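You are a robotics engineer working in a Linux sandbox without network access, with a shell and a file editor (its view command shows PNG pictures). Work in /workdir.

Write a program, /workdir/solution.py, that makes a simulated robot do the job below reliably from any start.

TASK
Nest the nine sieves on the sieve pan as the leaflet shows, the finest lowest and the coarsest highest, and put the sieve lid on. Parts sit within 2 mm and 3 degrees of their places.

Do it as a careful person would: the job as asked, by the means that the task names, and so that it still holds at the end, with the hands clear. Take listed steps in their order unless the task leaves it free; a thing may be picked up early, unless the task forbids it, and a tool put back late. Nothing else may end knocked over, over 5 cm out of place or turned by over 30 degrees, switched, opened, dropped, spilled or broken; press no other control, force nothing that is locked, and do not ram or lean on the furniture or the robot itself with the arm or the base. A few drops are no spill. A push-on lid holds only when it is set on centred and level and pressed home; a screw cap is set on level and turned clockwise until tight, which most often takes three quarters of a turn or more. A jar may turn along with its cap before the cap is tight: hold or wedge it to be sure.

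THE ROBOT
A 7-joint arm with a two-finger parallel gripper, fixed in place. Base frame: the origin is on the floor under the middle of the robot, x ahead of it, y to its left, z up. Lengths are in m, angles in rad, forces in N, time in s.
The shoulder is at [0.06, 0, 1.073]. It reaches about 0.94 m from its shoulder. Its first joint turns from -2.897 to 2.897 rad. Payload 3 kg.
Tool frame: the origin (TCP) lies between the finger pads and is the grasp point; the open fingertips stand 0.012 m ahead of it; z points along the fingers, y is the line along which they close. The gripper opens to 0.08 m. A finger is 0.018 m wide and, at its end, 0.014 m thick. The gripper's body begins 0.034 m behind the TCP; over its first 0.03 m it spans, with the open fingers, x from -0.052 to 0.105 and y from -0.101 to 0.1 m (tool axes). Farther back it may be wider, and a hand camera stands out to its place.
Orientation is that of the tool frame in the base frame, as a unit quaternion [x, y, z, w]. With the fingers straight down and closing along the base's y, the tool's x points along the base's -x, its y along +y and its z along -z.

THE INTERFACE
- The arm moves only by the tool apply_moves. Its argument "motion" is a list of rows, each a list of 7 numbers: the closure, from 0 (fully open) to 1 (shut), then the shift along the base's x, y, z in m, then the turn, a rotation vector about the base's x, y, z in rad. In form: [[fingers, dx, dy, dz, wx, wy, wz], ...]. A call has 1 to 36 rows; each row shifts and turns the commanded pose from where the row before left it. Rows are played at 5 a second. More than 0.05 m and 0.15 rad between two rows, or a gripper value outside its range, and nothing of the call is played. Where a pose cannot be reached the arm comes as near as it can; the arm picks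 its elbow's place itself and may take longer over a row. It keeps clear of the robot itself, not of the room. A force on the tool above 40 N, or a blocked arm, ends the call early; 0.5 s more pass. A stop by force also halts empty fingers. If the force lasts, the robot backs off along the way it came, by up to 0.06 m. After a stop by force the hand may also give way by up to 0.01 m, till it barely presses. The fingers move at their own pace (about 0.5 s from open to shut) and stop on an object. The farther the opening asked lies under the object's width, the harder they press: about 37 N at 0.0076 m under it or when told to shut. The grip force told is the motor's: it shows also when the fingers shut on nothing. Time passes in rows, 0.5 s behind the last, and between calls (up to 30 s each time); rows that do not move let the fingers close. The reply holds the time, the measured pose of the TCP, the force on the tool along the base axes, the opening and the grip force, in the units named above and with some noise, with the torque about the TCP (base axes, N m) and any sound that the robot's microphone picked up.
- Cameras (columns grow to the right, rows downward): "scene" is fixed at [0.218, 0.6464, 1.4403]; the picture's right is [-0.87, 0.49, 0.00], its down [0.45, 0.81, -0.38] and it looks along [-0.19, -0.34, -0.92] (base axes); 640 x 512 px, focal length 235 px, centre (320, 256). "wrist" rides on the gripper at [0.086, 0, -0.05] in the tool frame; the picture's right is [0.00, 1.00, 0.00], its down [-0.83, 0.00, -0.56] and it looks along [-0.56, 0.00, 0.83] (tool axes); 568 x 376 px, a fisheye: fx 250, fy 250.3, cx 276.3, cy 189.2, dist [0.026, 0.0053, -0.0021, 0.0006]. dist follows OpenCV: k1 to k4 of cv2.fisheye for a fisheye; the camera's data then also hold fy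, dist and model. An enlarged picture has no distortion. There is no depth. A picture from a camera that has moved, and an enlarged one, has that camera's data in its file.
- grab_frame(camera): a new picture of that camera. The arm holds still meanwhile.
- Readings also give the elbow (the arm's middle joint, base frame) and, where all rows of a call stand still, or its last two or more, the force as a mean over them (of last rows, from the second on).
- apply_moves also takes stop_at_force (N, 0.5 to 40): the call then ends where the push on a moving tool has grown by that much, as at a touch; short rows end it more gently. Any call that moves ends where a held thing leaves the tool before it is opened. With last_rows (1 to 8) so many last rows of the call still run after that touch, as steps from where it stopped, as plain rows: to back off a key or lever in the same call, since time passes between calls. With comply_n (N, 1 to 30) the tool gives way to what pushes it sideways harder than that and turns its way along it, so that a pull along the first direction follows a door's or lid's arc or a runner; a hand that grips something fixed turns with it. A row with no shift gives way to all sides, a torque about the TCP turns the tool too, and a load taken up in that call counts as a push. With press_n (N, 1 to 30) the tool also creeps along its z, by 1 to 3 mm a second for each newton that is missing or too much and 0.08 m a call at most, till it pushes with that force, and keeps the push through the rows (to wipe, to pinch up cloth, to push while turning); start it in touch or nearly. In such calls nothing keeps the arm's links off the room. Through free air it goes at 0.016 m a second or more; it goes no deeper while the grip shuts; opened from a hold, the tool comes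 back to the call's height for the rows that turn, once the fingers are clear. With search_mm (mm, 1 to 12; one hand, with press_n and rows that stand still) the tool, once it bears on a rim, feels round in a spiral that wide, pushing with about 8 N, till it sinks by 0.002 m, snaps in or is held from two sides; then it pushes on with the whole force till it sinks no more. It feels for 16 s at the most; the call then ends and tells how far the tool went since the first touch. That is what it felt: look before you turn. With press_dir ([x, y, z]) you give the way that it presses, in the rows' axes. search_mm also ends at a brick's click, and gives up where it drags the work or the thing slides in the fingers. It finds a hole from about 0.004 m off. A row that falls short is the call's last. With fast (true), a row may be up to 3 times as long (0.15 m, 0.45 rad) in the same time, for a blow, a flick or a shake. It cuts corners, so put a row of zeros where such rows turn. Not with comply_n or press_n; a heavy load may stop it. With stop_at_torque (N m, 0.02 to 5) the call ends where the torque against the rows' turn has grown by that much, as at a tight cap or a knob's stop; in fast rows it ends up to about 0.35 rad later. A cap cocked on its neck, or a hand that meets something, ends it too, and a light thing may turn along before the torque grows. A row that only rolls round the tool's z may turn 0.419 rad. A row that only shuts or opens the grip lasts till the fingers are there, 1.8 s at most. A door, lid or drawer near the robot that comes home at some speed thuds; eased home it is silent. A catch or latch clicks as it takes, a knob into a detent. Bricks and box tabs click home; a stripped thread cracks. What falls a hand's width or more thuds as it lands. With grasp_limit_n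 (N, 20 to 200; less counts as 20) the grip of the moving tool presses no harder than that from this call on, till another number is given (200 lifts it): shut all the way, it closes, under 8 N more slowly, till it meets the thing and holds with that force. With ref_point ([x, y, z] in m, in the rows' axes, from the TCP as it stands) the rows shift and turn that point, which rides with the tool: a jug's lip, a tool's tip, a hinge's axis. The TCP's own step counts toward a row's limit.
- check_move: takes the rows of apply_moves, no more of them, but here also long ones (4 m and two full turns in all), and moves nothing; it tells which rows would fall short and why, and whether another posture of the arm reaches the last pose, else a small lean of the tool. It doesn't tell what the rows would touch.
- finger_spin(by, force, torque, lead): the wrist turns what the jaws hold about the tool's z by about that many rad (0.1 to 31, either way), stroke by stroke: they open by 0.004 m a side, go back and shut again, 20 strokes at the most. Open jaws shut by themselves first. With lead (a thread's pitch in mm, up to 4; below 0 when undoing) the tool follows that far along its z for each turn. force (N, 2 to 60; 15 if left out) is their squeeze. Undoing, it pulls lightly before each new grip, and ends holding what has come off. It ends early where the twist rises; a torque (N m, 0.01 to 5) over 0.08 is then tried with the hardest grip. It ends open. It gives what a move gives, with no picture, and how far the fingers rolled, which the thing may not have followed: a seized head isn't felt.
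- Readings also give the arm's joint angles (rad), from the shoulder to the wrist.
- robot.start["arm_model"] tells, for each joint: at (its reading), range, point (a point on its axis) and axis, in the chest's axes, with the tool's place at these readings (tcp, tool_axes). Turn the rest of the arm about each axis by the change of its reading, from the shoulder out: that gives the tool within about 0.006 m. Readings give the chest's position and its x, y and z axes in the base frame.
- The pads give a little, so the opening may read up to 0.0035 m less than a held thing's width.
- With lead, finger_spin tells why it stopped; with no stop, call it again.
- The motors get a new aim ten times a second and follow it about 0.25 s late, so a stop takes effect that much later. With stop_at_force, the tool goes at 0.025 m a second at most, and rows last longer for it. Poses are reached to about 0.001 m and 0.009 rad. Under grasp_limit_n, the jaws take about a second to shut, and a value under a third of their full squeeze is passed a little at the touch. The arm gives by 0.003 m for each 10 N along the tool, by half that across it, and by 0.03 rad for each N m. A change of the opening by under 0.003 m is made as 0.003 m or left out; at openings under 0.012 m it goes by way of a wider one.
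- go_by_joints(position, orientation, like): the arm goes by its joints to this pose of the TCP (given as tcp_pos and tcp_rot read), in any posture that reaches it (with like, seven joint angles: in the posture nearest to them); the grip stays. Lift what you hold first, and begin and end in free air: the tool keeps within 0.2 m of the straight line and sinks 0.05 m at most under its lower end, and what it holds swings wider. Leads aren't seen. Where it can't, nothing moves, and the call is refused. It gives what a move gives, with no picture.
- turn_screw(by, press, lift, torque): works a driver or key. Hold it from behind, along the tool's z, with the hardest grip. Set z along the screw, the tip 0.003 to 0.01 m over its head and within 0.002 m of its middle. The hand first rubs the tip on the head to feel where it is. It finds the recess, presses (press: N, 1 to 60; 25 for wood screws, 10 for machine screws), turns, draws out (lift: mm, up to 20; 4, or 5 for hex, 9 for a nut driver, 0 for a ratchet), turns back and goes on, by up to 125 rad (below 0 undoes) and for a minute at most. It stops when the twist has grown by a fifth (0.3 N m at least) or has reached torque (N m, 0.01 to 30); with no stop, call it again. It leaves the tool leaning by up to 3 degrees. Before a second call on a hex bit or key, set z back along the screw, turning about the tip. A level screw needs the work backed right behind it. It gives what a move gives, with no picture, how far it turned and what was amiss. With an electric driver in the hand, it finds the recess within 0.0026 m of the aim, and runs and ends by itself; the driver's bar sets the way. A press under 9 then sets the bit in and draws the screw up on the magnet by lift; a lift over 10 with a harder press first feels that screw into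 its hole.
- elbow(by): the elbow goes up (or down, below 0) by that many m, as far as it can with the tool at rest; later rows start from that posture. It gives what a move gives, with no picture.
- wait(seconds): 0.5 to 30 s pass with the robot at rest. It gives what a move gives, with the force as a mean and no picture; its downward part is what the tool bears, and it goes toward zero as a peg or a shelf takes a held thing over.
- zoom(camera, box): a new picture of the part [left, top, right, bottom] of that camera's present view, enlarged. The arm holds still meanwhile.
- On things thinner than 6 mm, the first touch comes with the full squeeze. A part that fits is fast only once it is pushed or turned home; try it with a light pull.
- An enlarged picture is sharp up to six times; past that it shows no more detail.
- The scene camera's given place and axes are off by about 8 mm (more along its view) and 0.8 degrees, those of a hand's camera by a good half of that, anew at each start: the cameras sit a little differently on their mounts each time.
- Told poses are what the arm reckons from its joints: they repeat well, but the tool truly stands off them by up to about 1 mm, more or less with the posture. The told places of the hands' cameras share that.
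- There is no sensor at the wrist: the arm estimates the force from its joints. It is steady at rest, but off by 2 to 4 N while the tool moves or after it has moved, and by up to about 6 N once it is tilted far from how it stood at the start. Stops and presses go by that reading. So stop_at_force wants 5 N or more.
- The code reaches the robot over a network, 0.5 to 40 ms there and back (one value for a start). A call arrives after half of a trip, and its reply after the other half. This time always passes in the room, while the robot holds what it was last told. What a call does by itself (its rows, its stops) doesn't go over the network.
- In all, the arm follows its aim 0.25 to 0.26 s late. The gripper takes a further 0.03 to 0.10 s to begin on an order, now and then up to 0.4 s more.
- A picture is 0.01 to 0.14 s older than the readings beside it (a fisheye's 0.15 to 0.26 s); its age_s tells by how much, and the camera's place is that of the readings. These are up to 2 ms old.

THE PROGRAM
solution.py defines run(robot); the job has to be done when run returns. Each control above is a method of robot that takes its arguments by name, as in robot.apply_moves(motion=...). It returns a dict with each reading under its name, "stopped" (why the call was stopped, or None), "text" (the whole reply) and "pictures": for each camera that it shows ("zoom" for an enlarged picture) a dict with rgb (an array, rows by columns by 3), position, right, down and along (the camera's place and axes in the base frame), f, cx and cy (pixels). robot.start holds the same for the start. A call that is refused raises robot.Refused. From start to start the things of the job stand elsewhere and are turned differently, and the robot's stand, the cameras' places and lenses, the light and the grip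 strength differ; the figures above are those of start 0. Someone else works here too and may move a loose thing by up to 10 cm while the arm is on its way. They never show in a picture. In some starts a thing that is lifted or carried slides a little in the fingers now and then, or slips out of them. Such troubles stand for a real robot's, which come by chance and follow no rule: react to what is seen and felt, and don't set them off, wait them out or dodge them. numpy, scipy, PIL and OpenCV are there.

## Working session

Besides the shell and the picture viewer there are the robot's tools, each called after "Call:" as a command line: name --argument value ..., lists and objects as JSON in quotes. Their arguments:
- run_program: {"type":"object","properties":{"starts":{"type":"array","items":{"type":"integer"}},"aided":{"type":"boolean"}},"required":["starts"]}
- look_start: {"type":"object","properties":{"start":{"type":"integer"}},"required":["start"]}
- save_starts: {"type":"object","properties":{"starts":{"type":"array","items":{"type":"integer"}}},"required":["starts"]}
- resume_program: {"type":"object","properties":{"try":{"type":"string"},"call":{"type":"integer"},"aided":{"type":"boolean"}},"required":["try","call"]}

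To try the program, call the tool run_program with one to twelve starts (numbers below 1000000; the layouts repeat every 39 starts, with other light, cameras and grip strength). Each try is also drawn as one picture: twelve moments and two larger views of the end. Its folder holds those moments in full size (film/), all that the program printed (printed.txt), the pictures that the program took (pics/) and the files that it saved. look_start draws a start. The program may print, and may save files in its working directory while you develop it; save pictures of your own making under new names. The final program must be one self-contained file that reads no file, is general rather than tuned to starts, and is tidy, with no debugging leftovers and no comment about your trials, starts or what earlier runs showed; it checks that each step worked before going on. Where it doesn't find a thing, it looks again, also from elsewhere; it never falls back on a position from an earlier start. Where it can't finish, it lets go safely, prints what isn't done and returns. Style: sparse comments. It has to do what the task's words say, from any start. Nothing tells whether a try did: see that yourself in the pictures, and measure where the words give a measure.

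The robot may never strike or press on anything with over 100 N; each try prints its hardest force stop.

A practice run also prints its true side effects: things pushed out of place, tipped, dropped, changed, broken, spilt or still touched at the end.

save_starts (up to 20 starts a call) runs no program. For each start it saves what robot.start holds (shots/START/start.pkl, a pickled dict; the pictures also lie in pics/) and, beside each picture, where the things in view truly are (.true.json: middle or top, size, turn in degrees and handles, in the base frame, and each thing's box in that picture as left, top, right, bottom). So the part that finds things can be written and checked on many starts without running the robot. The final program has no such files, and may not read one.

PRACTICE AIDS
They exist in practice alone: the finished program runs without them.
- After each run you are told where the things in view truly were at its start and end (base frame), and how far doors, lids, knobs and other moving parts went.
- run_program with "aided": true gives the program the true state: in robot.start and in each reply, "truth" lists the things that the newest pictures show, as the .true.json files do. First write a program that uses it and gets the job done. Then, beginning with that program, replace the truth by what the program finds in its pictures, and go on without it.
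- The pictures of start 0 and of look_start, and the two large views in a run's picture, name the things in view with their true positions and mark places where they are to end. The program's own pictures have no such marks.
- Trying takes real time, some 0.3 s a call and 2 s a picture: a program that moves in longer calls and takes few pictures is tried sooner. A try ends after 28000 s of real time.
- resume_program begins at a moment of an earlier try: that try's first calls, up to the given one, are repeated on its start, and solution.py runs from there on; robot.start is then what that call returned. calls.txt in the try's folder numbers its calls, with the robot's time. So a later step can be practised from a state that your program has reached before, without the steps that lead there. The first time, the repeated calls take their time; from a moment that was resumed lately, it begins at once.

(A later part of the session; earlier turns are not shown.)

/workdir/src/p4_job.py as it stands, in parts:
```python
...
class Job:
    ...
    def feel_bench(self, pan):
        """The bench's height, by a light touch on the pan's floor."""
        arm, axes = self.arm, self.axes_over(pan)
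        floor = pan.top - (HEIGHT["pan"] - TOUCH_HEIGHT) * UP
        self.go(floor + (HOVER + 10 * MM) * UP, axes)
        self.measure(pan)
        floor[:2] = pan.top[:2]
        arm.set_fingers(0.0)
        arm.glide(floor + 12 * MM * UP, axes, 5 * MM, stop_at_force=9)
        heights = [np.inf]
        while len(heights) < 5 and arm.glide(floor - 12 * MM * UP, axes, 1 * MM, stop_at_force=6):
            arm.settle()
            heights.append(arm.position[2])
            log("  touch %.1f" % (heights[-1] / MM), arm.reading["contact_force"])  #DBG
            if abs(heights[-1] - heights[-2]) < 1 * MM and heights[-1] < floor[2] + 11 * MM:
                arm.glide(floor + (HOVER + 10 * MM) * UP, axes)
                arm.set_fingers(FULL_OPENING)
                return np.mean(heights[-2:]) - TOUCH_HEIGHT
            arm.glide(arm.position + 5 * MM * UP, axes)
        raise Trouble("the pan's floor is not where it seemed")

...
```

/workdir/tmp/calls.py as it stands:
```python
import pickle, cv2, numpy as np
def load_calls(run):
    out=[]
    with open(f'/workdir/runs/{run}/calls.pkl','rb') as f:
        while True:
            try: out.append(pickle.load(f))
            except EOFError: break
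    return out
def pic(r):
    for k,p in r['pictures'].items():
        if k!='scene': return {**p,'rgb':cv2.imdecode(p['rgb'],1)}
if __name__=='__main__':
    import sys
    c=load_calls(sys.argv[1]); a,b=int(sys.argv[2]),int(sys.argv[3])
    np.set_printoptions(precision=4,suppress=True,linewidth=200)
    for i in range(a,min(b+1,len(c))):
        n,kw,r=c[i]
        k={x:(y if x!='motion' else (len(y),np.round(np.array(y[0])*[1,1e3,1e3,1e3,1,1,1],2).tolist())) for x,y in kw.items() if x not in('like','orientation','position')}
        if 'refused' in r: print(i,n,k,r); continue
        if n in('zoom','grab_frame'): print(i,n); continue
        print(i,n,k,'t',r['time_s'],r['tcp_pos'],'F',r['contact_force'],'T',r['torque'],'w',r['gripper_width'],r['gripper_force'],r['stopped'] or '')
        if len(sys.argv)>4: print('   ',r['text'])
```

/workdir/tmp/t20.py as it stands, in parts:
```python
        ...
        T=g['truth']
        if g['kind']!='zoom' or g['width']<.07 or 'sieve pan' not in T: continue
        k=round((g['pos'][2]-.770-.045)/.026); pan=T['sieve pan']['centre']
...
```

```bash
cd /workdir; for s in 26 31 32 33 35 36; do echo "== $s"; grep "DROPPED\|fallen\|  band\|TROUBLE\|VERDICT\|SLID\|NO DROP" runs/024_start$s/log.txt | sed "s/'size': \[[^]]*\], //; s/'name': //" | cut -c1-200; done
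```

```text
== 26
DROPPED pink lean [0.28 0.31 0.79] {'pink sieve', 'centre': [0.277, 0.309, 0.774], 'yaw': 60.0, 'tilt': 35, 'foot_top_z': [0.728, 0.82]} call 149
TROUBLE dropped on purpose call 149 at [0.25 0.29 0.86] 
  band pink score 0.13 [275.17 312.8  772.57] [ 0.19 -0.75  0.63]
  fallen pink sieve [273.87 313.2  764.09] [ 0.13 -0.57  0.81] {'pink sieve', 'centre': [0.277, 0.309, 0.774], 'yaw': 60.0, 'tilt': 35, 'foot_top_z': [0.728, 0.82]}
NO DROP side
DROPPED green on [0.27 0.51 0.79] {'green sieve', 'centre': [0.274, 0.514, 0.789], 'yaw': -107.0, 'tilt': 0, 'foot_top_z': [0.773, 0.806]} call 377
TROUBLE dropped on purpose call 377 at [0.29 0.55 0.86] 
  fallen green sieve [275.26 515.12 782.12] [-0.    0.01  1.  ] {'green sieve', 'centre': [0.274, 0.514, 0.789], 'yaw': -107.0, 'tilt': 0, 'foot_top_z': [0.773, 0.806]}
  band red score 0.06 [284.59 529.89 757.62] [-0.2  -0.13  0.97]
  fallen red sieve [281.49 527.66 756.33] [0. 0. 1.] {'red sieve', 'centre': [0.282, 0.528, 0.756], 'yaw': -39.0, 'tilt': 0, 'foot_top_z': [0.74, 0.773]}
DROPPED orange stack [0.45 0.47 0.98] {'orange sieve', 'centre': [0.45, 0.468, 0.966], 'yaw': 69.0, 'tilt': 19, 'foot_top_z': [0.935, 0.997]} call 545
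TROUBLE dropped on purpose call 545 at [0.44 0.51 1.04] 
  fallen orange sieve [450.83 469.06 965.83] [0.17 0.27 0.95] {'orange sieve', 'centre': [0.45, 0.468, 0.966], 'yaw': 69.0, 'tilt': 19, 'foot_top_z': [0.935, 0.997]}
DROPPED lid stack [0.46 0.48 1.02] {'sieve lid', 'centre': [0.456, 0.473, 1.016], 'yaw': -73.0, 'tilt': 23, 'foot_top_z': [0.984, 1.047]} call 711
TROUBLE dropped on purpose call 711 at [0.46 0.48 1.09] 
  fallen lid lid [ 458.87  475.05 1007.56] [-0.34 -0.17  0.92] {'sieve lid', 'centre': [0.456, 0.473, 1.016], 'yaw': -73.0, 'tilt': 23, 'foot_top_z': [0.984, 1.047]}
VERDICT xy [[0, 0], [-1, 0], [-1, -1], [-1, -1], [-1, -1], [-1, -1], [0, -1], [-1, -1], [-1, 0], [-1, 0]] dz [0, 0, 0, 0, 0, 0, 0, 0, 0, 0] tilt [0, 0, 0, 0, 0, 0, 0, 0, 0, 0, 0] yaw [0, 1, 1, 2, 2, 3
== 31
TROUBLE the red sieve is not where it was call 106 at [0.15 0.52 0.82] 
DROPPED pink lean [0.35 0.53 0.8 ] {'pink sieve', 'centre': [0.351, 0.529, 0.774], 'yaw': 34.0, 'tilt': 34, 'foot_top_z': [0.729, 0.818]} call 290
TROUBLE dropped on purpose call 290 at [0.37 0.56 0.86] 
  band pink score 0.13 [ 12.8  588.2  753.73] [-0.19  0.24  0.95]
  band green score 0.00 [373.4  588.47 760.91] [-0.08 -0.56  0.83]
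TROUBLE the pink sieve is not to be seen call 374 at [0.37 0.26 1.2 ] 
  band pink score 0.17 [664.41 131.53 761.14] [0.38 0.91 0.17]
  fallen green sieve [373.89 586.02 756.01] [0. 0. 1.] {'green sieve', 'centre': [0.373, 0.586, 0.756], 'yaw': 118.0, 'tilt': 0, 'foot_top_z': [0.74, 0.773]}
TROUBLE the pink sieve is not to be seen call 482 at [0.16 0.59 0.82] 
NO DROP side
DROPPED green on [0.02 0.58 0.8 ] {'green sieve', 'centre': [0.015, 0.583, 0.789], 'yaw': -58.0, 'tilt': 18, 'foot_top_z': [0.76, 0.818]} call 755
TROUBLE dropped on purpose call 755 at [0.01 0.54 0.86] 
  fallen green sieve [ 14.76 583.35 789.17] [-0.18  0.26  0.95] {'green sieve', 'centre': [0.015, 0.583, 0.789], 'yaw': -58.0, 'tilt': 18, 'foot_top_z': [0.76, 0.818]}
  band orange score 0.07 [ 13.04 592.08 761.71] [-0.12 -0.15  0.98]
  fallen orange sieve [ 10.25 590.62 757.11] [ 0. -0.  1.] {'orange sieve', 'centre': [0.009, 0.591, 0.756], 'yaw': 20.0, 'tilt': 0, 'foot_top_z': [0.74, 0.773]}
DROPPED orange stack [0.22 0.41 0.98] {'orange sieve', 'centre': [0.221, 0.416, 0.966], 'yaw': -162.0, 'tilt': 9, 'foot_top_z': [0.941, 0.991]} call 926
TROUBLE dropped on purpose call 926 at [0.18 0.41 1.04] 
  fallen orange sieve [221.89 415.95 965.83] [0.04 0.15 0.99] {'orange sieve', 'centre': [0.221, 0.416, 0.966], 'yaw': -162.0, 'tilt': 9, 'foot_top_z': [0.941, 0.991]}
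DROPPED lid stack [0.23 0.43 1.02] {'sieve lid', 'centre': [0.226, 0.422, 1.016], 'yaw': 107.0, 'tilt': 22, 'foot_top_z': [0.982, 1.05]} call 1096
TROUBLE dropped on purpose call 1096 at [0.23 0.43 1.09] 
  fallen lid lid [ 228.23  424.65 1006.97] [-0.26 -0.27  0.93] {'sieve lid', 'centre': [0.226, 0.422, 1.016], 'yaw': 107.0, 'tilt': 22, 'foot_top_z': [0.982, 1.05]}
VERDICT xy [[0, 1], [0, 2], [0, 1], [0, 1], [0, 1], [0, 0], [0, 0], [0, 0], [0, 1], [0, 1]] dz [0, 0, 0, 0, 0, 0, 0, 0, 0, 0] tilt [0, 0, 0, 0, 0, 0, 0, 0, 0, 0, 0] yaw [0, 1, 1, 1, 1, 1, 1, 1, 1]
== 32
DROPPED pink lean [0.78 0.13 0.79] {'pink sieve', 'centre': [0.785, 0.135, 0.774], 'yaw': 92.0, 'tilt': 35, 'foot_top_z': [0.731, 0.817]} call 205
TROUBLE dropped on purpose call 205 at [0.76 0.16 0.86] 
  band pink score 0.11 [790.04 137.56 768.39] [-0.45 -0.45  0.77]
  band purple score 0.09 [1249.86  474.54  775.9 ] [-0.01  0.84  0.54]
TROUBLE the pink sieve is not to be seen call 289 at [0.53 0.06 1.2 ] 
  band pink score 0.12 [1063.44 -469.63  740.68] [ 0.76 -0.02  0.65]
  band purple score 0.09 [1268.63  481.25  764.04] [-0.03  0.84  0.54]
TROUBLE the pink sieve is not to be seen call 374 at [ 0.57 -0.02  1.2 ] 
  fallen pink sieve [784.53 134.71 774.02] [-0.54 -0.18  0.82] {'pink sieve', 'centre': [0.785, 0.135, 0.774], 'yaw': 92.0, 'tilt': 35, 'foot_top_z': [0.731, 0.817]}
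  band purple score 0.09 [1257.68  480.4   766.19] [-0.01  0.83  0.55]
NO DROP side
DROPPED green on [ 0.66 -0.01  0.79] {'green sieve', 'centre': [0.659, -0.014, 0.787], 'yaw': -116.0, 'tilt': 8, 'foot_top_z': [0.765, 0.809]} call 681
TROUBLE dropped on purpose call 681 at [ 0.66 -0.05  0.86] 
  fallen green sieve [659.13 -15.44 786.16] [-0.06 -0.11  0.99] {'green sieve', 'centre': [0.659, -0.014, 0.787], 'yaw': -116.0, 'tilt': 8, 'foot_top_z': [0.765, 0.809]}
  band yellow score -0.01 [ 932.03 -214.54  785.55] [-0.64  0.56  0.52]
  fallen yellow sieve [658.36 -16.35 756.29] [0. 0. 1.] {'yellow sieve', 'centre': [0.658, -0.015, 0.756], 'yaw': 35.0, 'tilt': 0, 'foot_top_z': [0.74, 0.773]}
DROPPED orange stack [0.44 0.25 0.98] {'orange sieve', 'centre': [0.441, 0.245, 0.966], 'yaw': 83.0, 'tilt': 24, 'foot_top_z': [0.929, 1.002]} call 844
TROUBLE dropped on purpose call 844 at [0.41 0.28 1.04] 
  band orange score 0.07 [532.97 194.83 777.4 ] [ 0.14 -0.78  0.61]
TROUBLE the orange sieve is not to be seen call 921 at [0.53 0.06 1.2 ] 
  band orange score 0.07 [ 575.29 -155.09  769.91] [-0.67 -0.42  0.61]
TROUBLE the orange sieve is not to be seen call 1000 at [ 0.57 -0.02  1.2 ] 
  band orange score 0.02 [958.15 -73.95 779.76] [-0.71  0.66  0.23]
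TROUBLE the orange sieve is not to be seen call 1080 at [0.51 0.1  1.2 ] 
  band orange score 0.08 [-167.7   470.37  757.24] [0.09 0.69 0.72]
TROUBLE the orange sieve is not to be seen call 1158 at [0.53 0.06 1.2 ] 
  band orange score 0.08 [ 592.22 -174.53  752.08] [-0.64 -0.53  0.56]
TROUBLE the orange sieve is not to be seen call 1238 at [ 0.57 -0.02  1.2 ] 
  band orange score 0.09 [507.18 208.82 772.09] [ 0.18 -0.78  0.6 ]
TROUBLE the orange sieve is not to be seen call 1321 at [0.51 0.1  1.2 ] 
== 33
DROPPED pink lean [0.48 0.41 0.8 ] {'pink sieve', 'centre': [0.485, 0.409, 0.774], 'yaw': -112.0, 'tilt': 35, 'foot_top_z': [0.733, 0.816]} call 150
TROUBLE dropped on purpose call 150 at [0.49 0.45 0.86] 
  band pink score 0.30 [482.31 414.46 768.75] [ 0.2  -0.75  0.63]
  fallen pink sieve [481.67 416.89 766.69] [ 0.2  -0.75  0.63] {'pink sieve', 'centre': [0.485, 0.409, 0.774], 'yaw': -112.0, 'tilt': 35, 'foot_top_z': [0.733, 0.816]}
  fallen purple sieve [489.92 466.39 756.33] [0. 0. 1.] {'purple sieve', 'centre': [0.49, 0.467, 0.756], 'yaw': 107.0, 'tilt': 0, 'foot_top_z': [0.74, 0.773]}
TROUBLE the fingers have lost the part call 298 at [0.49 0.43 0.88] 
NO DROP side
DROPPED green on [0.37 0.36 0.8 ] {'green sieve', 'centre': [0.366, 0.364, 0.789], 'yaw': -139.0, 'tilt': 0, 'foot_top_z': [0.773, 0.806]} call 483
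TROUBLE dropped on purpose call 483 at [0.35 0.33 0.86] 
  fallen green sieve [366.41 363.29 779.13] [ 0.01 -0.02  1.  ] {'green sieve', 'centre': [0.366, 0.364, 0.789], 'yaw': -139.0, 'tilt': 0, 'foot_top_z': [0.773, 0.806]}
  band yellow score 0.05 [709.83 170.24 788.52] [ 0.2  -0.91  0.37]
DROPPED orange stack [0.33 0.5  0.98] {'orange sieve', 'centre': [0.338, 0.506, 0.966], 'yaw': 115.0, 'tilt': 21, 'foot_top_z': [0.934, 0.997]} call 727
TROUBLE dropped on purpose call 727 at [0.34 0.54 1.04] 
  fallen orange sieve [338.07 506.19 965.18] [0.34 0.09 0.94] {'orange sieve', 'centre': [0.338, 0.506, 0.966], 'yaw': 115.0, 'tilt': 21, 'foot_top_z': [0.934, 0.997]}
DROPPED lid stack [0.34 0.52 1.02] {'sieve lid', 'centre': [0.341, 0.512, 1.016], 'yaw': -94.0, 'tilt': 20, 'foot_top_z': [0.988, 1.044]} call 895
TROUBLE dropped on purpose call 895 at [0.34 0.52 1.09] 
  fallen lid lid [ 340.23  515.16 1007.52] [-0.04 -0.35  0.94] {'sieve lid', 'centre': [0.341, 0.512, 1.016], 'yaw': -94.0, 'tilt': 20, 'foot_top_z': [0.988, 1.044]}
TROUBLE the fingers have lost the part call 972 at [0.34 0.49 1.07] 
  fallen lid lid [ 342.31  502.52 1006.88] [-0.16  0.2   0.97] {'sieve lid', 'centre': [0.342, 0.505, 1.016], 'yaw': -101.0, 'tilt': 15, 'foot_top_z': [0.987, 1.044]}
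VERDICT xy [[1, 0], [1, 0], [2, 0], [1, 0], [1, 0], [1, 1], [1, 1], [0, 1], [0, 1], [0, 1]] dz [0, 0, 0, 0, 0, 0, 0, 0, 0, 0] tilt [0, 0, 0, 0, 0, 0, 0, 0, 0, 0, 0] yaw [0, 0, 0, 0, 0, 0, 1, 0, -1]
== 35
DROPPED pink lean [0.46 0.55 0.8 ] {'pink sieve', 'centre': [0.453, 0.541, 0.774], 'yaw': -175.0, 'tilt': 33, 'foot_top_z': [0.732, 0.815]} call 165
TROUBLE dropped on purpose call 165 at [0.43 0.53 0.86] 
  band pink score 0.38 [450.94 542.   771.87] [ 0.73 -0.11  0.67]
  fallen pink sieve [453.77 543.63 767.81] [ 0.55 -0.13  0.83] {'pink sieve', 'centre': [0.453, 0.541, 0.774], 'yaw': -175.0, 'tilt': 33, 'foot_top_z': [0.732, 0.815]}
NO DROP side
DROPPED green on [0.51 0.45 0.8 ] {'green sieve', 'centre': [0.503, 0.445, 0.787], 'yaw': 175.0, 'tilt': 24, 'foot_top_z': [0.749, 0.825]} call 377
TROUBLE dropped on purpose call 377 at [0.48 0.48 0.86] 
  band green score 0.06 [506.58 445.26 783.96] [-0.07 -0.37  0.92]
  fallen green sieve [505.32 444.51 788.16] [-0.23 -0.35  0.91] {'green sieve', 'centre': [0.503, 0.445, 0.787], 'yaw': 175.0, 'tilt': 24, 'foot_top_z': [0.749, 0.825]}
  band yellow score 0.06 [503.78 444.17 755.94] [ 0.03 -0.23  0.97]
  fallen yellow sieve [502.68 440.53 757.59] [0. 0. 1.] {'yellow sieve', 'centre': [0.501, 0.441, 0.756], 'yaw': -52.0, 'tilt': 0, 'foot_top_z': [0.74, 0.773]}
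TROUBLE the green sieve is not where it was call 463 at [0.48 0.42 0.87] 
  band green score 0.09 [504.9  445.61 786.39] [-0.1  -0.42  0.9 ]
  fallen green sieve [505.05 444.11 787.21] [-0.23 -0.35  0.91] {'green sieve', 'centre': [0.503, 0.445, 0.787], 'yaw': 175.0, 'tilt': 24, 'foot_top_z': [0.749, 0.825]}
  band yellow score 0.11 [832.05 190.34 771.36] [-0.04 -0.95  0.3 ]
  fallen yellow sieve [501.96 440.81 758.96] [-0.01  0.    1.  ] {'yellow sieve', 'centre': [0.501, 0.441, 0.756], 'yaw': -52.0, 'tilt': 0, 'foot_top_z': [0.74, 0.773]}
TROUBLE the green sieve is not where it was call 548 at [0.48 0.42 0.87] 
  fallen green sieve [505.66 444.21 787.66] [-0.23 -0.35  0.91] {'green sieve', 'centre': [0.503, 0.445, 0.787], 'yaw': 175.0, 'tilt': 24, 'foot_top_z': [0.749, 0.825]}
  band yellow score 0.06 [503.23 442.82 758.04] [ 0.05 -0.14  0.99]
  fallen yellow sieve [502.87 440.25 757.31] [0. 0. 1.] {'yellow sieve', 'centre': [0.501, 0.441, 0.756], 'yaw': -52.0, 'tilt': 0, 'foot_top_z': [0.74, 0.773]}
TROUBLE the green sieve is not where it was call 635 at [0.48 0.42 0.87] 
  fallen green sieve [505.75 444.43 788.06] [-0.23 -0.35  0.91] {'green sieve', 'centre': [0.503, 0.445, 0.787], 'yaw': 175.0, 'tilt': 24, 'foot_top_z': [0.749, 0.825]}
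  band yellow score 0.06 [501.66 446.58 759.46] [ 0.06 -0.27  0.96]
  fallen yellow sieve [503.1  440.44 757.45] [0. 0. 1.] {'yellow sieve', 'centre': [0.501, 0.441, 0.756], 'yaw': -52.0, 'tilt': 0, 'foot_top_z': [0.74, 0.773]}
TROUBLE the green sieve is not where it was call 720 at [0.48 0.42 0.87] 
  band green score 0.09 [501.89 442.81 783.41] [ 0.04 -0.34  0.94]
  fallen green sieve [505.52 444.74 788.19] [-0.23 -0.35  0.91] {'green sieve', 'centre': [0.503, 0.445, 0.787], 'yaw': 175.0, 'tilt': 24, 'foot_top_z': [0.749, 0.825]}
  band yellow score 0.11 [829.2  190.15 760.95] [ 0.03 -0.97  0.24]
  fallen yellow sieve [501.42 441.06 759.6 ] [-0.01  0.    1.  ] {'yellow sieve', 'centre': [0.501, 0.441, 0.756], 'yaw': -52.0, 'tilt': 0, 'foot_top_z': [0.74, 0.773]}
TROUBLE the green sieve is not where it was call 806 at [0.48 0.42 0.87] 
  fallen green sieve [505.43 444.53 787.8 ] [-0.23 -0.35  0.91] {'green sieve', 'centre': [0.503, 0.445, 0.787], 'yaw': 175.0, 'tilt': 24, 'foot_top_z': [0.749, 0.825]}
  band yellow score 0.05 [503.69 443.59 757.57] [ 0.   -0.18  0.98]
  fallen yellow sieve [502.77 440.55 757.24] [0. 0. 1.] {'yellow sieve', 'centre': [0.501, 0.441, 0.756], 'yaw': -52.0, 'tilt': 0, 'foot_top_z': [0.74, 0.773]}
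TROUBLE the green sieve is not where it was call 894 at [0.48 0.42 0.87] 
== 36
TROUBLE the pan is not where it was call 82 at [0.3  0.32 0.81] 
DROPPED pink lean [0.56 0.22 0.8 ] {'pink sieve', 'centre': [0.567, 0.222, 0.774], 'yaw': 69.0, 'tilt': 35, 'foot_top_z': [0.735, 0.813]} call 302
TROUBLE dropped on purpose call 302 at [0.59 0.24 0.86] 
  band pink score 0.33 [567.55 225.62 770.76] [ 0.05 -0.74  0.67]
  fallen pink sieve [566.89 220.8  773.57] [-0.11 -0.56  0.82] {'pink sieve', 'centre': [0.567, 0.222, 0.774], 'yaw': 69.0, 'tilt': 35, 'foot_top_z': [0.735, 0.813]}
NO DROP side
DROPPED green on [0.17 0.56 0.79] {'green sieve', 'centre': [0.176, 0.553, 0.79], 'yaw': 145.0, 'tilt': 6, 'foot_top_z': [0.767, 0.812]} call 521
TROUBLE dropped on purpose call 521 at [0.21 0.55 0.85] 
  fallen green sieve [173.71 552.4  788.06] [-0.   -0.11  0.99] {'green sieve', 'centre': [0.176, 0.553, 0.79], 'yaw': 145.0, 'tilt': 6, 'foot_top_z': [0.767, 0.812]}
  band red score 0.04 [763.78 190.42 769.04] [0.27 0.95 0.14]
DROPPED orange stack [0.34 0.37 0.98] {'orange sieve', 'centre': [0.346, 0.361, 0.966], 'yaw': -39.0, 'tilt': 21, 'foot_top_z': [0.931, 1.0]} call 753
TROUBLE dropped on purpose call 753 at [0.35 0.33 1.04] 
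  band orange score 0.07 [477.51 357.09 793.68] [ 0.35 -0.59  0.73]
TROUBLE the orange sieve is not to be seen call 829 at [0.44 0.22 1.2 ] 
  fallen orange sieve [361.94 353.85 947.26] [ 0.2  -0.25  0.95] {'orange sieve', 'centre': [0.346, 0.361, 0.966], 'yaw': -39.0, 'tilt': 21, 'foot_top_z': [0.931, 1.0]}
TROUBLE the fingers have lost the part call 1035 at [0.48 0.17 0.98] 
VERDICT xy [[0, 0], [0, 1], [0, 1], [0, 2], [0, 2], [0, 2], [0, 1], [1, 2], [1, 2], [0, 3]] dz [0, 0, 0, 0, 0, 0, 0, 0, 0, 0] tilt [0, 0, 0, 0, 0, 0, 0, 0, 0, 0, 0] yaw [0, 0, 1, 1, 1, 1, 0, -1, -1]
```

```bash
cd /workdir; ls -la --time-style=full-iso runs/024_start*/log.txt runs/024_start26/calls.txt solution.py | cut -c30-; grep "INSPECT\|SIGHT\|^STEP\|pressed\|measure pan" runs/024_start26/log.txt | cut -c1-210; echo; grep "INSPECT\|SIGHT\|pressed\|measure pan\|OWN" runs/024_start36/log.txt | cut -c1-210
```

```text
9 1970-01-01 00:00:00.000000000 +0000 runs/024_start26/calls.txt
9 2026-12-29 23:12:30.757904122 +0000 runs/024_start26/log.txt
3 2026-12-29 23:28:59.461114272 +0000 runs/024_start31/log.txt
9 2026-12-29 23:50:05.621999228 +0000 runs/024_start32/log.txt
5 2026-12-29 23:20:17.960522786 +0000 runs/024_start33/log.txt
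9 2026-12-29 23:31:19.269951721 +0000 runs/024_start35/log.txt
8 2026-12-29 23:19:55.921922898 +0000 runs/024_start36/log.txt
8 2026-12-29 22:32:11.169802068 +0000 solution.py
STEP pan t 0.0 call 0
STEP pan t 1.8 call 1
STEP pan t 32.7 call 79
  measure pan pan sup 0.90 doubt 0.00 moved [0.72 1.01 0.02] lean [0. 0.] label -115.3 q 0.20 | true 740-770 tilt 0 err [-0.6  0.2] lab -1.3
STEP pan t 80.9 call 100
  measure pan pan sup 0.93 doubt 0.00 moved [-0.   -0.23  0.19] lean [0. 0.] label -114.2 q 0.47 | true 740-770 tilt 0 err [-0.6 -0. ] lab -0.2
STEP black t 85.4 call 103
  INSPECT sup 0.98 offset [-0.03  0.1   0.44] drift [-0.03  0.1 ] lean [-0.08 -0.09] turn 0.2 q 0.38 | true 763-796 tilt 0 err [0.4 0. ] lab -0.0
STEP pink t 115.2 call 131
STEP pink t 138.9 call 149
STEP pink t 141.3 call 151
STEP pink t 168.6 call 233
  INSPECT sup 0.97 offset [ 0.23  0.4  -0.06] drift [0.21 0.5 ] lean [-0.07 -0.02] turn 0.2 q 0.32 | true 789-822 tilt 0 err [-0.3  0.7] lab 0.6
STEP purple t 266.3 call 263
  INSPECT sup 0.98 offset [-0.11 -0.13 -0.46] drift [0.09 0.37] lean [-0.02 -0.07] turn 0.4 q 0.40 | true 815-848 tilt 0 err [-0.5  0.5] lab -0.5
STEP blue t 298.9 call 293
  INSPECT sup 0.99 offset [ 0.19 -0.05 -0.13] drift [0.29 0.32] lean [-0.06 -0.14] turn 0.5 q 0.36 | true 841-874 tilt 0 err [0.1 0.4] lab 0.3
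  SIGHT sup 0.89 rows 44 chain [0.31 0.22] raw [ 0.45 -0.01] drift [ 0.56 -0.1 ] lean [-1.12 -1.39] TRUE [0. 0.]
STEP teal t 331.8 call 323
  INSPECT sup 0.98 offset [-0.22  0.06  1.06] drift [0.31 0.06] lean [0.38 1.21] turn 0.0 q 0.42 | true 867-902 tilt 1 err [-0.3  0.4] lab -0.1
  pressed [ 0.55  0.37 -0.99] True [-2.2, -1.5, 0.8]
  INSPECT sup 1.00 offset [-0.21  0.42 -0.24] drift [0.32 0.42] lean [-0.04 -0.07] turn 0.0 q 0.34 | true 867-900 tilt 0 err [-0.3  0.3] lab -0.1
  SIGHT sup 0.88 rows 42 chain [0.35 0.32] raw [0.26 0.9 ] drift [0.4  0.78] lean [-1.08 -1.3 ] TRUE [0. 1.]
STEP green t 370.7 call 358
STEP green t 397.7 call 377
STEP green t 400.4 call 379
STEP green t 430.3 call 461
  INSPECT sup 0.99 offset [-0.45  0.03 -0.03] drift [-0.08  0.91] lean [-0.01 -0.04] turn 0.5 q 0.41 | true 893-926 tilt 0 err [0.3 0.4] lab 0.4
  SIGHT sup 0.89 rows 47 chain [-0.05  0.81] raw [-0.17  0.86] drift [-0.01  0.75] lean [-0.87 -1.24] TRUE [-1.  1.]
STEP yellow t 498.9 call 494
  INSPECT sup 0.93 offset [ 0.18 -0.43  0.1 ] drift [0.14 0.41] lean [ 0.   -0.04] turn 0.0 q 0.42 | true 919-952 tilt 0 err [-0.4  0.1] lab -0.2
  SIGHT sup 0.87 rows 46 chain [0.16 0.31] raw [0.1  0.43] drift [0.28 0.33] lean [-0.67 -1.18] TRUE [0. 1.]
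STEP orange t 527.0 call 522
STEP orange t 553.8 call 545
STEP orange t 556.3 call 547
STEP orange t 584.0 call 628
  INSPECT sup 0.99 offset [-0.21 -0.25 -0.45] drift [0.05 0.18] lean [ 0.06 -0.05] turn 0.3 q 0.42 | true 945-978 tilt 0 err [-0.4  0.4] lab 0.1
  SIGHT sup 0.81 rows 44 chain [0.07 0.08] raw [-0.18 -1.05] drift [ 0.01 -1.14] lean [-0.47 -1.05] TRUE [ 1. -1.]
STEP red t 653.5 call 660
  INSPECT sup 0.98 offset [-0.2   0.29 -0.32] drift [-0.21 -0.75] lean [ 0.01 -0.12] turn 0.0 q 0.43 | true 971-1004 tilt 0 err [-0.2  0. ] lab -0.2
  SIGHT sup 0.80 rows 41 chain [-0.19 -0.84] raw [-0.28 -0.51] drift [-0.04 -0.57] lean [-0.27 -1.18] TRUE [1. 0.]
STEP lid t 686.0 call 691
STEP lid t 717.6 call 711
STEP lid t 719.9 call 713
STEP lid t 746.7 call 784
  INSPECT sup 0.94 offset [-0.13  0.19 -0.56] drift [-0.19 -0.28] lean [-0.1  -0.14] turn 0.0 q 0.00 | true 997-1026 tilt 0 err [-0.3  0.1]
  pressed [ 0.36  0.25 -0.88] False [-2.0, -1.7, 21.4]
  INSPECT sup 0.93 offset [-0.2  -0.01 -0.44] drift [-0.26 -0.48] lean [-0.07 -0.01] turn 0.0 q 0.00 | true 997-1026 tilt 0 err [-0.4 -0.1]

  measure pan pan sup 0.07 doubt 0.00 moved [ 9.01 -8.05  3.31] lean [0. 0.] label False | true 740-770 tilt 0 err [-40.7 -41.7]
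  measure pan pan sup 0.89 doubt 0.00 moved [0.04 1.23 0.9 ] lean [0. 0.] label -62.0 q 0.18 | true 740-770 tilt 0 err [-0.4 -0.4] lab 1.0
  measure pan pan sup 0.93 doubt 0.00 moved [-0.47  0.44 -0.17] lean [0. 0.] label -63.0 q 0.42 | true 740-770 tilt 0 err [-0.9  0.1] lab -0.0
  INSPECT sup 0.96 offset [0.53 0.18 0.37] drift [0.53 0.18] lean [-0.1   0.02] turn 0.0 q 0.36 | true 763-796 tilt 0 err [-1.2 -0.4] lab 1.0
  INSPECT sup 1.00 offset [-0.13 -0.14  0.9 ] drift [0.4  0.04] lean [-1.06  0.88] turn 0.5 q 0.20 | true 789-824 tilt 1 err [-0.4  0. ] lab 0.5
  pressed [ 0.82 -0.11 -1.46] True [0.0, 1.4, 0.1]
  INSPECT sup 1.00 offset [-0.07  0.01 -0.07] drift [0.46 0.2 ] lean [-0.16 -0.03] turn 0.1 q 0.29 | true 789-822 tilt 0 err [-1.1 -0.9] lab 0.9
  INSPECT sup 1.00 offset [-0.45  0.05 -0.37] drift [0.   0.24] lean [-0.1  -0.02] turn 0.3 q 0.33 | true 815-848 tilt 0 err [-0.1  0.3] lab 0.2
  INSPECT sup 1.00 offset [ 0.08 -0.06 -0.25] drift [0.09 0.19] lean [-0.1  -0.04] turn 0.0 q 0.33 | true 841-874 tilt 0 err [-1.3 -0.4] lab -0.0
  SIGHT sup 0.90 rows 30 chain [-0.44  0.  ] raw [-0.27 -0.17] drift [-0.24 -0.3 ] lean [-1.73 -0.39] TRUE [ 0. -1.]
  INSPECT sup 0.93 offset [ 0.04 -0.06 -0.39] drift [ 0.32 -0.17] lean [-0.15 -0.04] turn 0.0 q 0.36 | true 867-900 tilt 0 err [-0.5 -0.1] lab -0.0
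  SIGHT sup 1.00 rows 24 chain [-0.2  -0.36] raw [-0.15 -0.28] drift [-0.1  -0.47] lean [-1.79 -0.47] TRUE [ 0. -1.]
  INSPECT sup 0.97 offset [-0.5   0.4  -0.29] drift [-0.07  0.11] lean [-0.11 -0.07] turn 0.1 q 0.34 | true 893-926 tilt 0 err [-1.5 -0.1] lab 0.1
  SIGHT sup 0.95 rows 22 chain [-0.57 -0.09] raw [-0.63 -0.04] drift [-0.56 -0.28] lean [-1.83 -0.54] TRUE [ 0. -1.]
  INSPECT sup 0.99 offset [ 0.12  0.44 -0.21] drift [0.08 0.34] lean [-0.18 -0.05] turn 0.1 q 0.36 | true 919-952 tilt 0 err [-0.8 -0.5] lab 0.0
  SIGHT sup 0.86 rows 22 chain [-0.44  0.16] raw [-0.5   0.37] drift [-0.41  0.07] lean [-1.87 -0.62] TRUE [0. 0.]
  INSPECT sup 1.00 offset [ 0.26 -0.24 -0.16] drift [0.38 0.02] lean [-0.14 -0.05] turn 0.0 q 0.36 | true 945-978 tilt 0 err [-0.4 -0.7] lab -0.0
  SIGHT sup 0.73 rows 11 chain [-0.14 -0.17] raw [ 0.26 -1.95] drift [ 0.37 -2.34] lean [-2.13 -0.64] TRUE [-1.  0.]
  INSPECT sup 1.00 offset [-0.13  0.27  0.23] drift [ 0.77 -1.89] lean [0.9  0.27] turn 0.1 q 0.32 | true 971-1006 tilt 1 err [-0.6 -0.7] lab -0.1
  pressed [ 0.41  0.58 -0.54] True [0.1, 1.1, 1.0]
  INSPECT sup 0.97 offset [-0.05  0.53  0.08] drift [ 0.85 -1.63] lean [ 1.01 -0.13] turn 0.1 q 0.15 | true 971-1006 tilt 1 err [-0.3 -1.2] lab 0.5
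  pressed [-0.56  0.27 -0.54] True [-0.4, 0.0, 1.4]
  INSPECT sup 0.97 offset [-0.06  0.55  0.04] drift [ 0.84 -1.61] lean [ 1.02 -0.16] turn 0.5 q 0.15 | true 971-1006 tilt 1 err [-1.2 -1. ] lab 0.5
  pressed [ 0.52 -0.24 -1.16] False [-2.6, -4.0, 21.0]
  INSPECT sup 0.95 offset [-0.05  0.32  0.13] drift [ 0.85 -1.84] lean [0.89 0.26] turn 0.5 q 0.16 | true 971-1006 tilt 1 err [-1.  -0.8] lab 0.5
  INSPECT sup 1.00 offset [-0.04  0.29  0.4 ] drift [ 0.86 -1.86] lean [ 0.99 -0.35] turn 0.4 q 0.33 | true 971-1006 tilt 1 err [-0.6 -0.4] lab 0.3
  pressed [ 0.56  0.55 -0.66] True [-0.5, 0.8, 1.7]
  INSPECT sup 0.98 offset [-0.05  0.39 -0.06] drift [ 0.85 -1.76] lean [ 0.88 -0.33] turn 0.5 q 0.16 | true 971-1006 tilt 1 err [-0.3 -0.5] lab 0.5
  pressed [ 0.25  0.71 -1.03] False [-3.6, -3.1, 23.2]
  INSPECT sup 0.98 offset [ 0.15  0.81 -0.85] drift [ 1.05 -1.35] lean [-0.22 -0.07] turn 0.5 q 0.18 | true 971-1004 tilt 0 err [-1.  -0.8] lab 0.4
  SIGHT sup 0.36 rows 14 chain [ 0.49 -1.75] raw [-0.44  0.03] drift [-0.31 -0.47] lean [-2.4  -0.66] TRUE [1. 2.]
  INSPECT sup 0.97 offset [-0.05  0.27 -0.75] drift [ 0.96 -1.3 ] lean [-0.17 -0.08] turn 0.0 q 0.00 | true 997-1026 tilt 0 err [ 0.1 -1. ]
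  pressed [ 0.14  0.32 -0.85] False [-1.5, -0.8, 23.1]
  INSPECT sup 0.96 offset [-0.09  0.11 -0.57] drift [ 0.92 -1.45] lean [-0.08 -0.09] turn 0.0 q 0.00 | true 997-1026 tilt 0 err [ 0.1 -1.1]
OWN xy [[0.5, 0.2], [1.3, -2.7], [0.9, -2.6], [0.9, -2.7], [1.0, -2.7], [0.5, -2.4], [0.6, -1.9], [0.9, -2.2], [1.0, -1.6], [0.9, -1.5]]
```

```bash
cd /workdir; for f in runs/01[89]*/log.txt runs/02*/log.txt; do v=$(grep VERDICT $f | sed 's/ dz.*yaw/ yaw/; s/VERDICT xy //; s/, /,/g'); [ -n "$v" ] && echo "$(echo $f | cut -d/ -f2) $v presses $(grep -c pressed $f)"; done; grep -h SIGHT runs/02[234]*/log.txt | python -c "
import sys,re,numpy as np
R=[]
for l in sys.stdin:
    m=re.search(r'sup (\S+) rows (\d+) chain \[(.*?)\] raw \[(.*?)\] drift \[(.*?)\] lean \[(.*?)\] TRUE \[(.*?)\]',l)
    if m: R.append([float(m[1]),int(m[2])]+[float(x) for k in (3,4,5,7) for x in m[k].split()])
R=np.array(R); print(len(R))
for lo,hi in ((0,15),(15,25),(25,35),(35,99)):
    s=(R[:,1]>=lo)&(R[:,1]<hi)&(R[:,0]>0.6); r=R[s]
    if len(r): print(lo,hi,len(r),'chain',(r[:,2:4]-r[:,8:10]).std().round(2),'raw',(r[:,4:6]-r[:,8:10]).std().round(2),'drift',(r[:,6:8]-r[:,8:10]).std().round(2),'max',abs(r[:,6:8]-r[:,8:10]).max().round(1), 'true rms',r[:,8:10].std().round(2))
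"
```

```text
018_start0 [[1,0],[0,1],[0,1],[0,1],[0,2],[0,2],[1,1],[1,1],[1,1],[0,1]] yaw [0,0,0,0,0,0,-1,0,0] presses 6
018_start1 [[0,0],[0,0],[0,0],[-1,1],[-1,1],[0,1],[0,0],[0,0],[-1,0],[-1,0]] yaw [0,0,0,0,0,0,-1,-1,0] presses 3
018_start2 [[-1,1],[-1,0],[-1,0],[0,0],[0,1],[0,1],[0,0],[0,0],[0,0],[-1,1]] yaw [0,-1,-1,0,0,-1,-1,-1,0] presses 4
018_start4 [[0,0],[0,0],[0,-1],[0,0],[0,-1],[0,-1],[0,-1],[0,-1],[0,-1],[0,-1]] yaw [0,-1,-1,-1,-1,-1,-1,0,0] presses 2
018_start6 [[1,0],[1,0],[1,0],[2,0],[2,0],[1,0],[1,1],[1,0],[1,1],[1,1]] yaw [-1,-1,-1,1,0,0,-1,-1,-1] presses 1
019_start12 [[0,1],[0,1],[0,1],[0,0],[0,0],[0,0],[0,0],[0,0],[0,0],[0,0]] yaw [0,1,0,0,0,0,0,0,0] presses 5
019_start13 [[0,0],[0,0],[0,0],[-1,0],[0,0],[0,0],[0,0],[0,0],[0,0],[0,0]] yaw [0,0,0,0,0,0,0,0,0] presses 2
019_start16 [[0,0],[0,0],[-1,0],[0,0],[-1,0],[-1,0],[-1,0],[-2,0],[-2,0],[-2,0]] yaw [0,0,0,0,-1,-1,-1,-1,-1] presses 4
019_start23 [[0,0],[1,0],[0,0],[0,1],[0,0],[0,0],[0,0],[0,-1],[-1,-1],[-1,-1]] yaw [-1,-1,-1,-1,-1,-1,0,0,0] presses 8
019_start24 [[1,-1],[1,-1],[1,-1],[1,-1],[1,-1],[1,-1],[2,-1],[2,-1],[1,-1],[2,-2]] yaw [1,1,0,0,0,1,0,1,0] presses 1
019_start25 [[0,0],[0,0],[0,0],[0,1],[0,1],[1,1],[1,1],[1,2],[1,1],[0,1]] yaw [0,0,0,0,0,0,0,0,0] presses 1
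019_start9 [[-1,0],[0,0],[0,0],[0,0],[-1,0],[-1,-1],[-1,-1],[-1,-1],[-1,-1],[-2,-1]] yaw [1,1,1,1,1,1,1,1,1] presses 4
022_start28 [[1,1],[1,1],[1,0],[1,0],[1,1],[1,1],[1,0],[1,1],[1,1],[1,1]] yaw [0,1,1,1,0,1,0,0,0] presses 3
022_start34 [[1,0],[1,1],[1,0],[1,0],[1,0],[1,1],[1,1],[1,1],[2,1],[1,1]] yaw [-1,0,0,0,0,0,0,0,0] presses 5
023_start22 [[0,0],[1,0],[1,1],[1,1],[1,0],[2,0],[2,0],[2,0],[1,0],[1,1]] yaw [0,0,0,0,0,0,0,0,0] presses 4
023_start26 [[0,0],[0,0],[0,0],[0,0],[0,0],[0,0],[1,1],[0,0],[0,0],[0,1]] yaw [0,0,0,0,0,0,0,0,0] presses 1
023_start31 [[0,1],[0,2],[1,2],[1,2],[0,2],[0,2],[0,2],[0,2],[0,1],[0,2]] yaw [0,0,0,0,0,0,0,0,0] presses 5
024_start26 [[0,0],[-1,0],[-1,-1],[-1,-1],[-1,-1],[-1,-1],[0,-1],[-1,-1],[-1,0],[-1,0]] yaw [0,1,1,2,2,3,3,0,0] presses 2
024_start31 [[0,1],[0,2],[0,1],[0,1],[0,1],[0,0],[0,0],[0,0],[0,1],[0,1]] yaw [0,1,1,1,1,1,1,1,1] presses 6
024_start33 [[1,0],[1,0],[2,0],[1,0],[1,0],[1,1],[1,1],[0,1],[0,1],[0,1]] yaw [0,0,0,0,0,0,1,0,-1] presses 5
024_start36 [[0,0],[0,1],[0,1],[0,2],[0,2],[0,2],[0,1],[1,2],[1,2],[0,3]] yaw [0,0,1,1,1,1,0,-1,-1] presses 7
73
0 15 2 chain 0.45 raw 1.4 drift 1.7 max 2.3 true rms 0.43
15 25 10 chain 33.89 raw 33.89 drift 33.89 max 145.9 true rms 33.87
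25 35 8 chain 0.54 raw 0.66 drift 0.56 max 1.3 true rms 0.56
35 99 47 chain 0.49 raw 0.47 drift 0.43 max 1.0 true rms 0.53
```

```bash
cd /workdir/tmp; cat drift.py; cat > tr.py <<'EOF'
import sys
from calls import *
run=sys.argv[1]; a,b=int(sys.argv[2]),int(sys.argv[3])
c=load_calls(run); last={}
names=['sieve pan']+[n+' sieve' for n in 'black pink purple blue teal green yellow orange red'.split()]+['sieve lid']
for i,(n,kw,r) in enumerate(c):
    T={t['name']:t for t in r.get('truth') or []}
    if not T: continue
    pan=T.get('sieve pan') or last.get('sieve pan')
    ch=[]
    for k in names:
        if k in T and pan and np.hypot(*np.subtract(T[k]['centre'],pan['centre'])[:2])<0.01:
            v=tuple(np.round(np.array(T[k]['centre'])*1000).astype(int).tolist())
            o=last.get(k)
            if not o or o['centre']!=T[k]['centre']: ch.append((k.replace('sieve','').strip(),v))
    last.update(T)
    if ch and a<=i<=b: print(i,n,{x:y for x,y in kw.items() if x=='stop_at_force'},ch)
EOF
python tr.py 024_start31 0 700; grep -n "STEP\|miss\|lowered\|INSPECT\|pressed\|stack sup" ../runs/024_start31/log.txt | head -40 | cut -c1-190
```

```text
import glob,re,sys,numpy as np
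np.set_printoptions(precision=2,suppress=True,linewidth=170)
T=[];O=[]
for pat in sys.argv[1:]:
  for f in sorted(glob.glob(f'/workdir/runs/{pat}*/log.txt')):
    s=open(f).read(); v=re.search(r'VERDICT xy (\[\[.*?\]\])',s); o=re.search(r'OWN xy (\[\[.*?\]\])',s)
    if v and o: T.append(eval(v[1])); O.append(eval(o[1]))
T=np.array(T,float);O=np.array(O); print(len(T))
print('true rms/axis',np.sqrt(np.maximum((T**2).mean((0,2))-1/6,0)))
print('own  rms/axis',np.sqrt((O**2).mean((0,2))))
print('diff rms/axis',np.sqrt(np.maximum(((T-O)**2).mean((0,2))-1/6,0)))
D=T-O; D=D-D[:,:3].mean(1,keepdims=True); print('diff vs lower three',np.sqrt(np.maximum((D**2).mean((0,2))-1/12,0)), 'mean',D.mean(0)[-1])
0 start {} [('pan', (222, 416, 755))]
257 go_by_joints {} [('black', (223, 416, 814))]
260 apply_moves {} [('black', (221, 417, 791))]
263 apply_moves {} [('black', (222, 417, 790))]
264 wait {} [('black', (222, 416, 790))]
267 apply_moves {'stop_at_force': 9} [('black', (223, 417, 780))]
268 apply_moves {} [('black', (223, 417, 779))]
578 go_by_joints {} [('pink', (222, 416, 840))]
579 wait {} [('pink', (223, 416, 840))]
581 apply_moves {} [('pink', (223, 416, 816))]
584 apply_moves {} [('pink', (222, 417, 816))]
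585 apply_moves {'stop_at_force': 9} [('black', (222, 417, 780)), ('pink', (222, 417, 806))]
586 apply_moves {} [('black', (222, 417, 779))]
607 apply_moves {'stop_at_force': 32.0} [('pan', (222, 417, 755)), ('black', (223, 417, 779))]
608 apply_moves {} [('black', (222, 417, 779))]
619 apply_moves {} [('pan', (222, 418, 755)), ('black', (222, 418, 779)), ('pink', (222, 418, 806))]
620 apply_moves {} [('pink', (222, 418, 815))]
621 apply_moves {} [('pink', (222, 418, 856))]
624 go_by_joints {} [('pink', (223, 417, 840))]
627 apply_moves {} [('pink', (221, 417, 816))]
630 apply_moves {} [('pink', (222, 418, 816))]
631 apply_moves {'stop_at_force': 9} [('pink', (221, 419, 806))]
639 apply_moves {'stop_at_force': 16.0} [('black', (222, 419, 779)), ('pink', (222, 419, 805))]
657 go_by_joints {} [('purple', (222, 419, 866))]
660 apply_moves {} [('purple', (222, 419, 844))]
661 wait {} [('purple', (222, 419, 843))]
664 apply_moves {'stop_at_force': 9} [('purple', (222, 420, 833))]
665 apply_moves {} [('purple', (222, 420, 832))]
672 apply_moves {'stop_at_force': 16.0} [('purple', (222, 420, 831))]
689 go_by_joints {} [('blue', (222, 420, 893))]
690 wait {} [('blue', (222, 420, 892))]
692 apply_moves {} [('blue', (222, 419, 869))]
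696 apply_moves {'stop_at_force': 9} [('purple', (222, 419, 831)), ('blue', (222, 419, 858))]
697 apply_moves {} [('blue', (222, 419, 857))]
1:STEP pan t 0.0 call 0
2:STEP pan t 1.7 call 1
3:survey 28 bench 741.3 mount [ 6.55 -2.69  7.44  3.23  0.7  -2.01] missing [] labels 9
4:STEP pan t 27.7 call 79
12:STEP pan t 74.7 call 100
14:STEP black t 77.6 call 103
19:STEP black t 84.0 call 106
20:STEP black t 87.8 call 108
21:survey 28 bench 740.1 mount [ 6.26 -3.35  8.75  3.2   0.85 -2.85] missing [] labels 9
22:STEP pan t 114.6 call 189
26:STEP black t 134.8 call 198
30:  grip 0.0026 37.0 miss [ 0.21 -0.16  0.13]
38:  grip 0.021 36.5 miss [-0.11 -0.44 -0.12]
45:  grip 0.003 37.2 miss [-0.15  0.07  0.36]
48:  stack sup 0.92 [0.35 0.1  0.31] | true 740-770 tilt 0 err [0.7 0.4]
49:  miss [ -0.74   0.55 -34.1 ] lean [0.04 0.02] spin 0.0
51:  stack sup 0.88 [-0.44 -0.35 -0.15] | true 740-770 tilt 0 err [0.3 0.1]
52:  miss [  0.88  -0.97 -12.08] lean [ 0.39 -0.04] spin -0.2
54:  stack sup 0.86 [ 0.12  0.04 -0.05] | true 740-770 tilt 0 err [0.4 0.1]
55:  miss [  0.59  -0.15 -11.02] lean [-0.3  -0.16] spin -0.1
56:  lowered [0.63 0.63 0.57] False [-0.7, -2.0, 6.0] [0.03, 0.04, 0.11]
57:  INSPECT sup 0.97 offset [0.62 0.5  0.16] drift [0.62 0.5 ] lean [0.   0.04] turn 0.2 q 0.41 | true 763-796 tilt 0 err [-0.  -0.4] lab 0.3
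58:STEP pink t 215.7 call 272
61:  grip 0.0029 36.9 miss [ 0.05 -0.33  0.33]
65:STEP pink t 239.3 call 290
66:STEP pink t 241.7 call 292
67:  find stack sup 0.82 [-0.03 -0.03 -0.27]
68:  find stack sup 0.87 [-0.11 -0.11 -0.38]
69:  find stack sup 0.90 [ 0.21  0.63 -0.61]
70:survey 19 bench 740.1 mount [ 6.26 -3.35  8.75  3.2   0.85 -2.85] missing ['pink', 'green'] labels 4
108:STEP pink t 268.7 call 374
110:STEP pink t 268.7 call 374
111:STEP pink t 332.2 call 376
112:  find stack sup 0.88 [ 0.06 -0.54 -0.2 ]
113:  find stack sup 0.87 [-0.32 -0.1  -0.26]
114:  find stack sup 0.90 [ 0.04  0.76 -0.86]
115:survey 19 bench 740.1 mount [ 6.26 -3.35  8.75  3.2   0.85 -2.85] missing ['pink', 'green'] labels 6
138:STEP pink t 360.3 call 458
142:  grip 0.0035 37.0 miss [ 0.24 -0.24  0.  ]
148:STEP pink t 450.7 call 482
```

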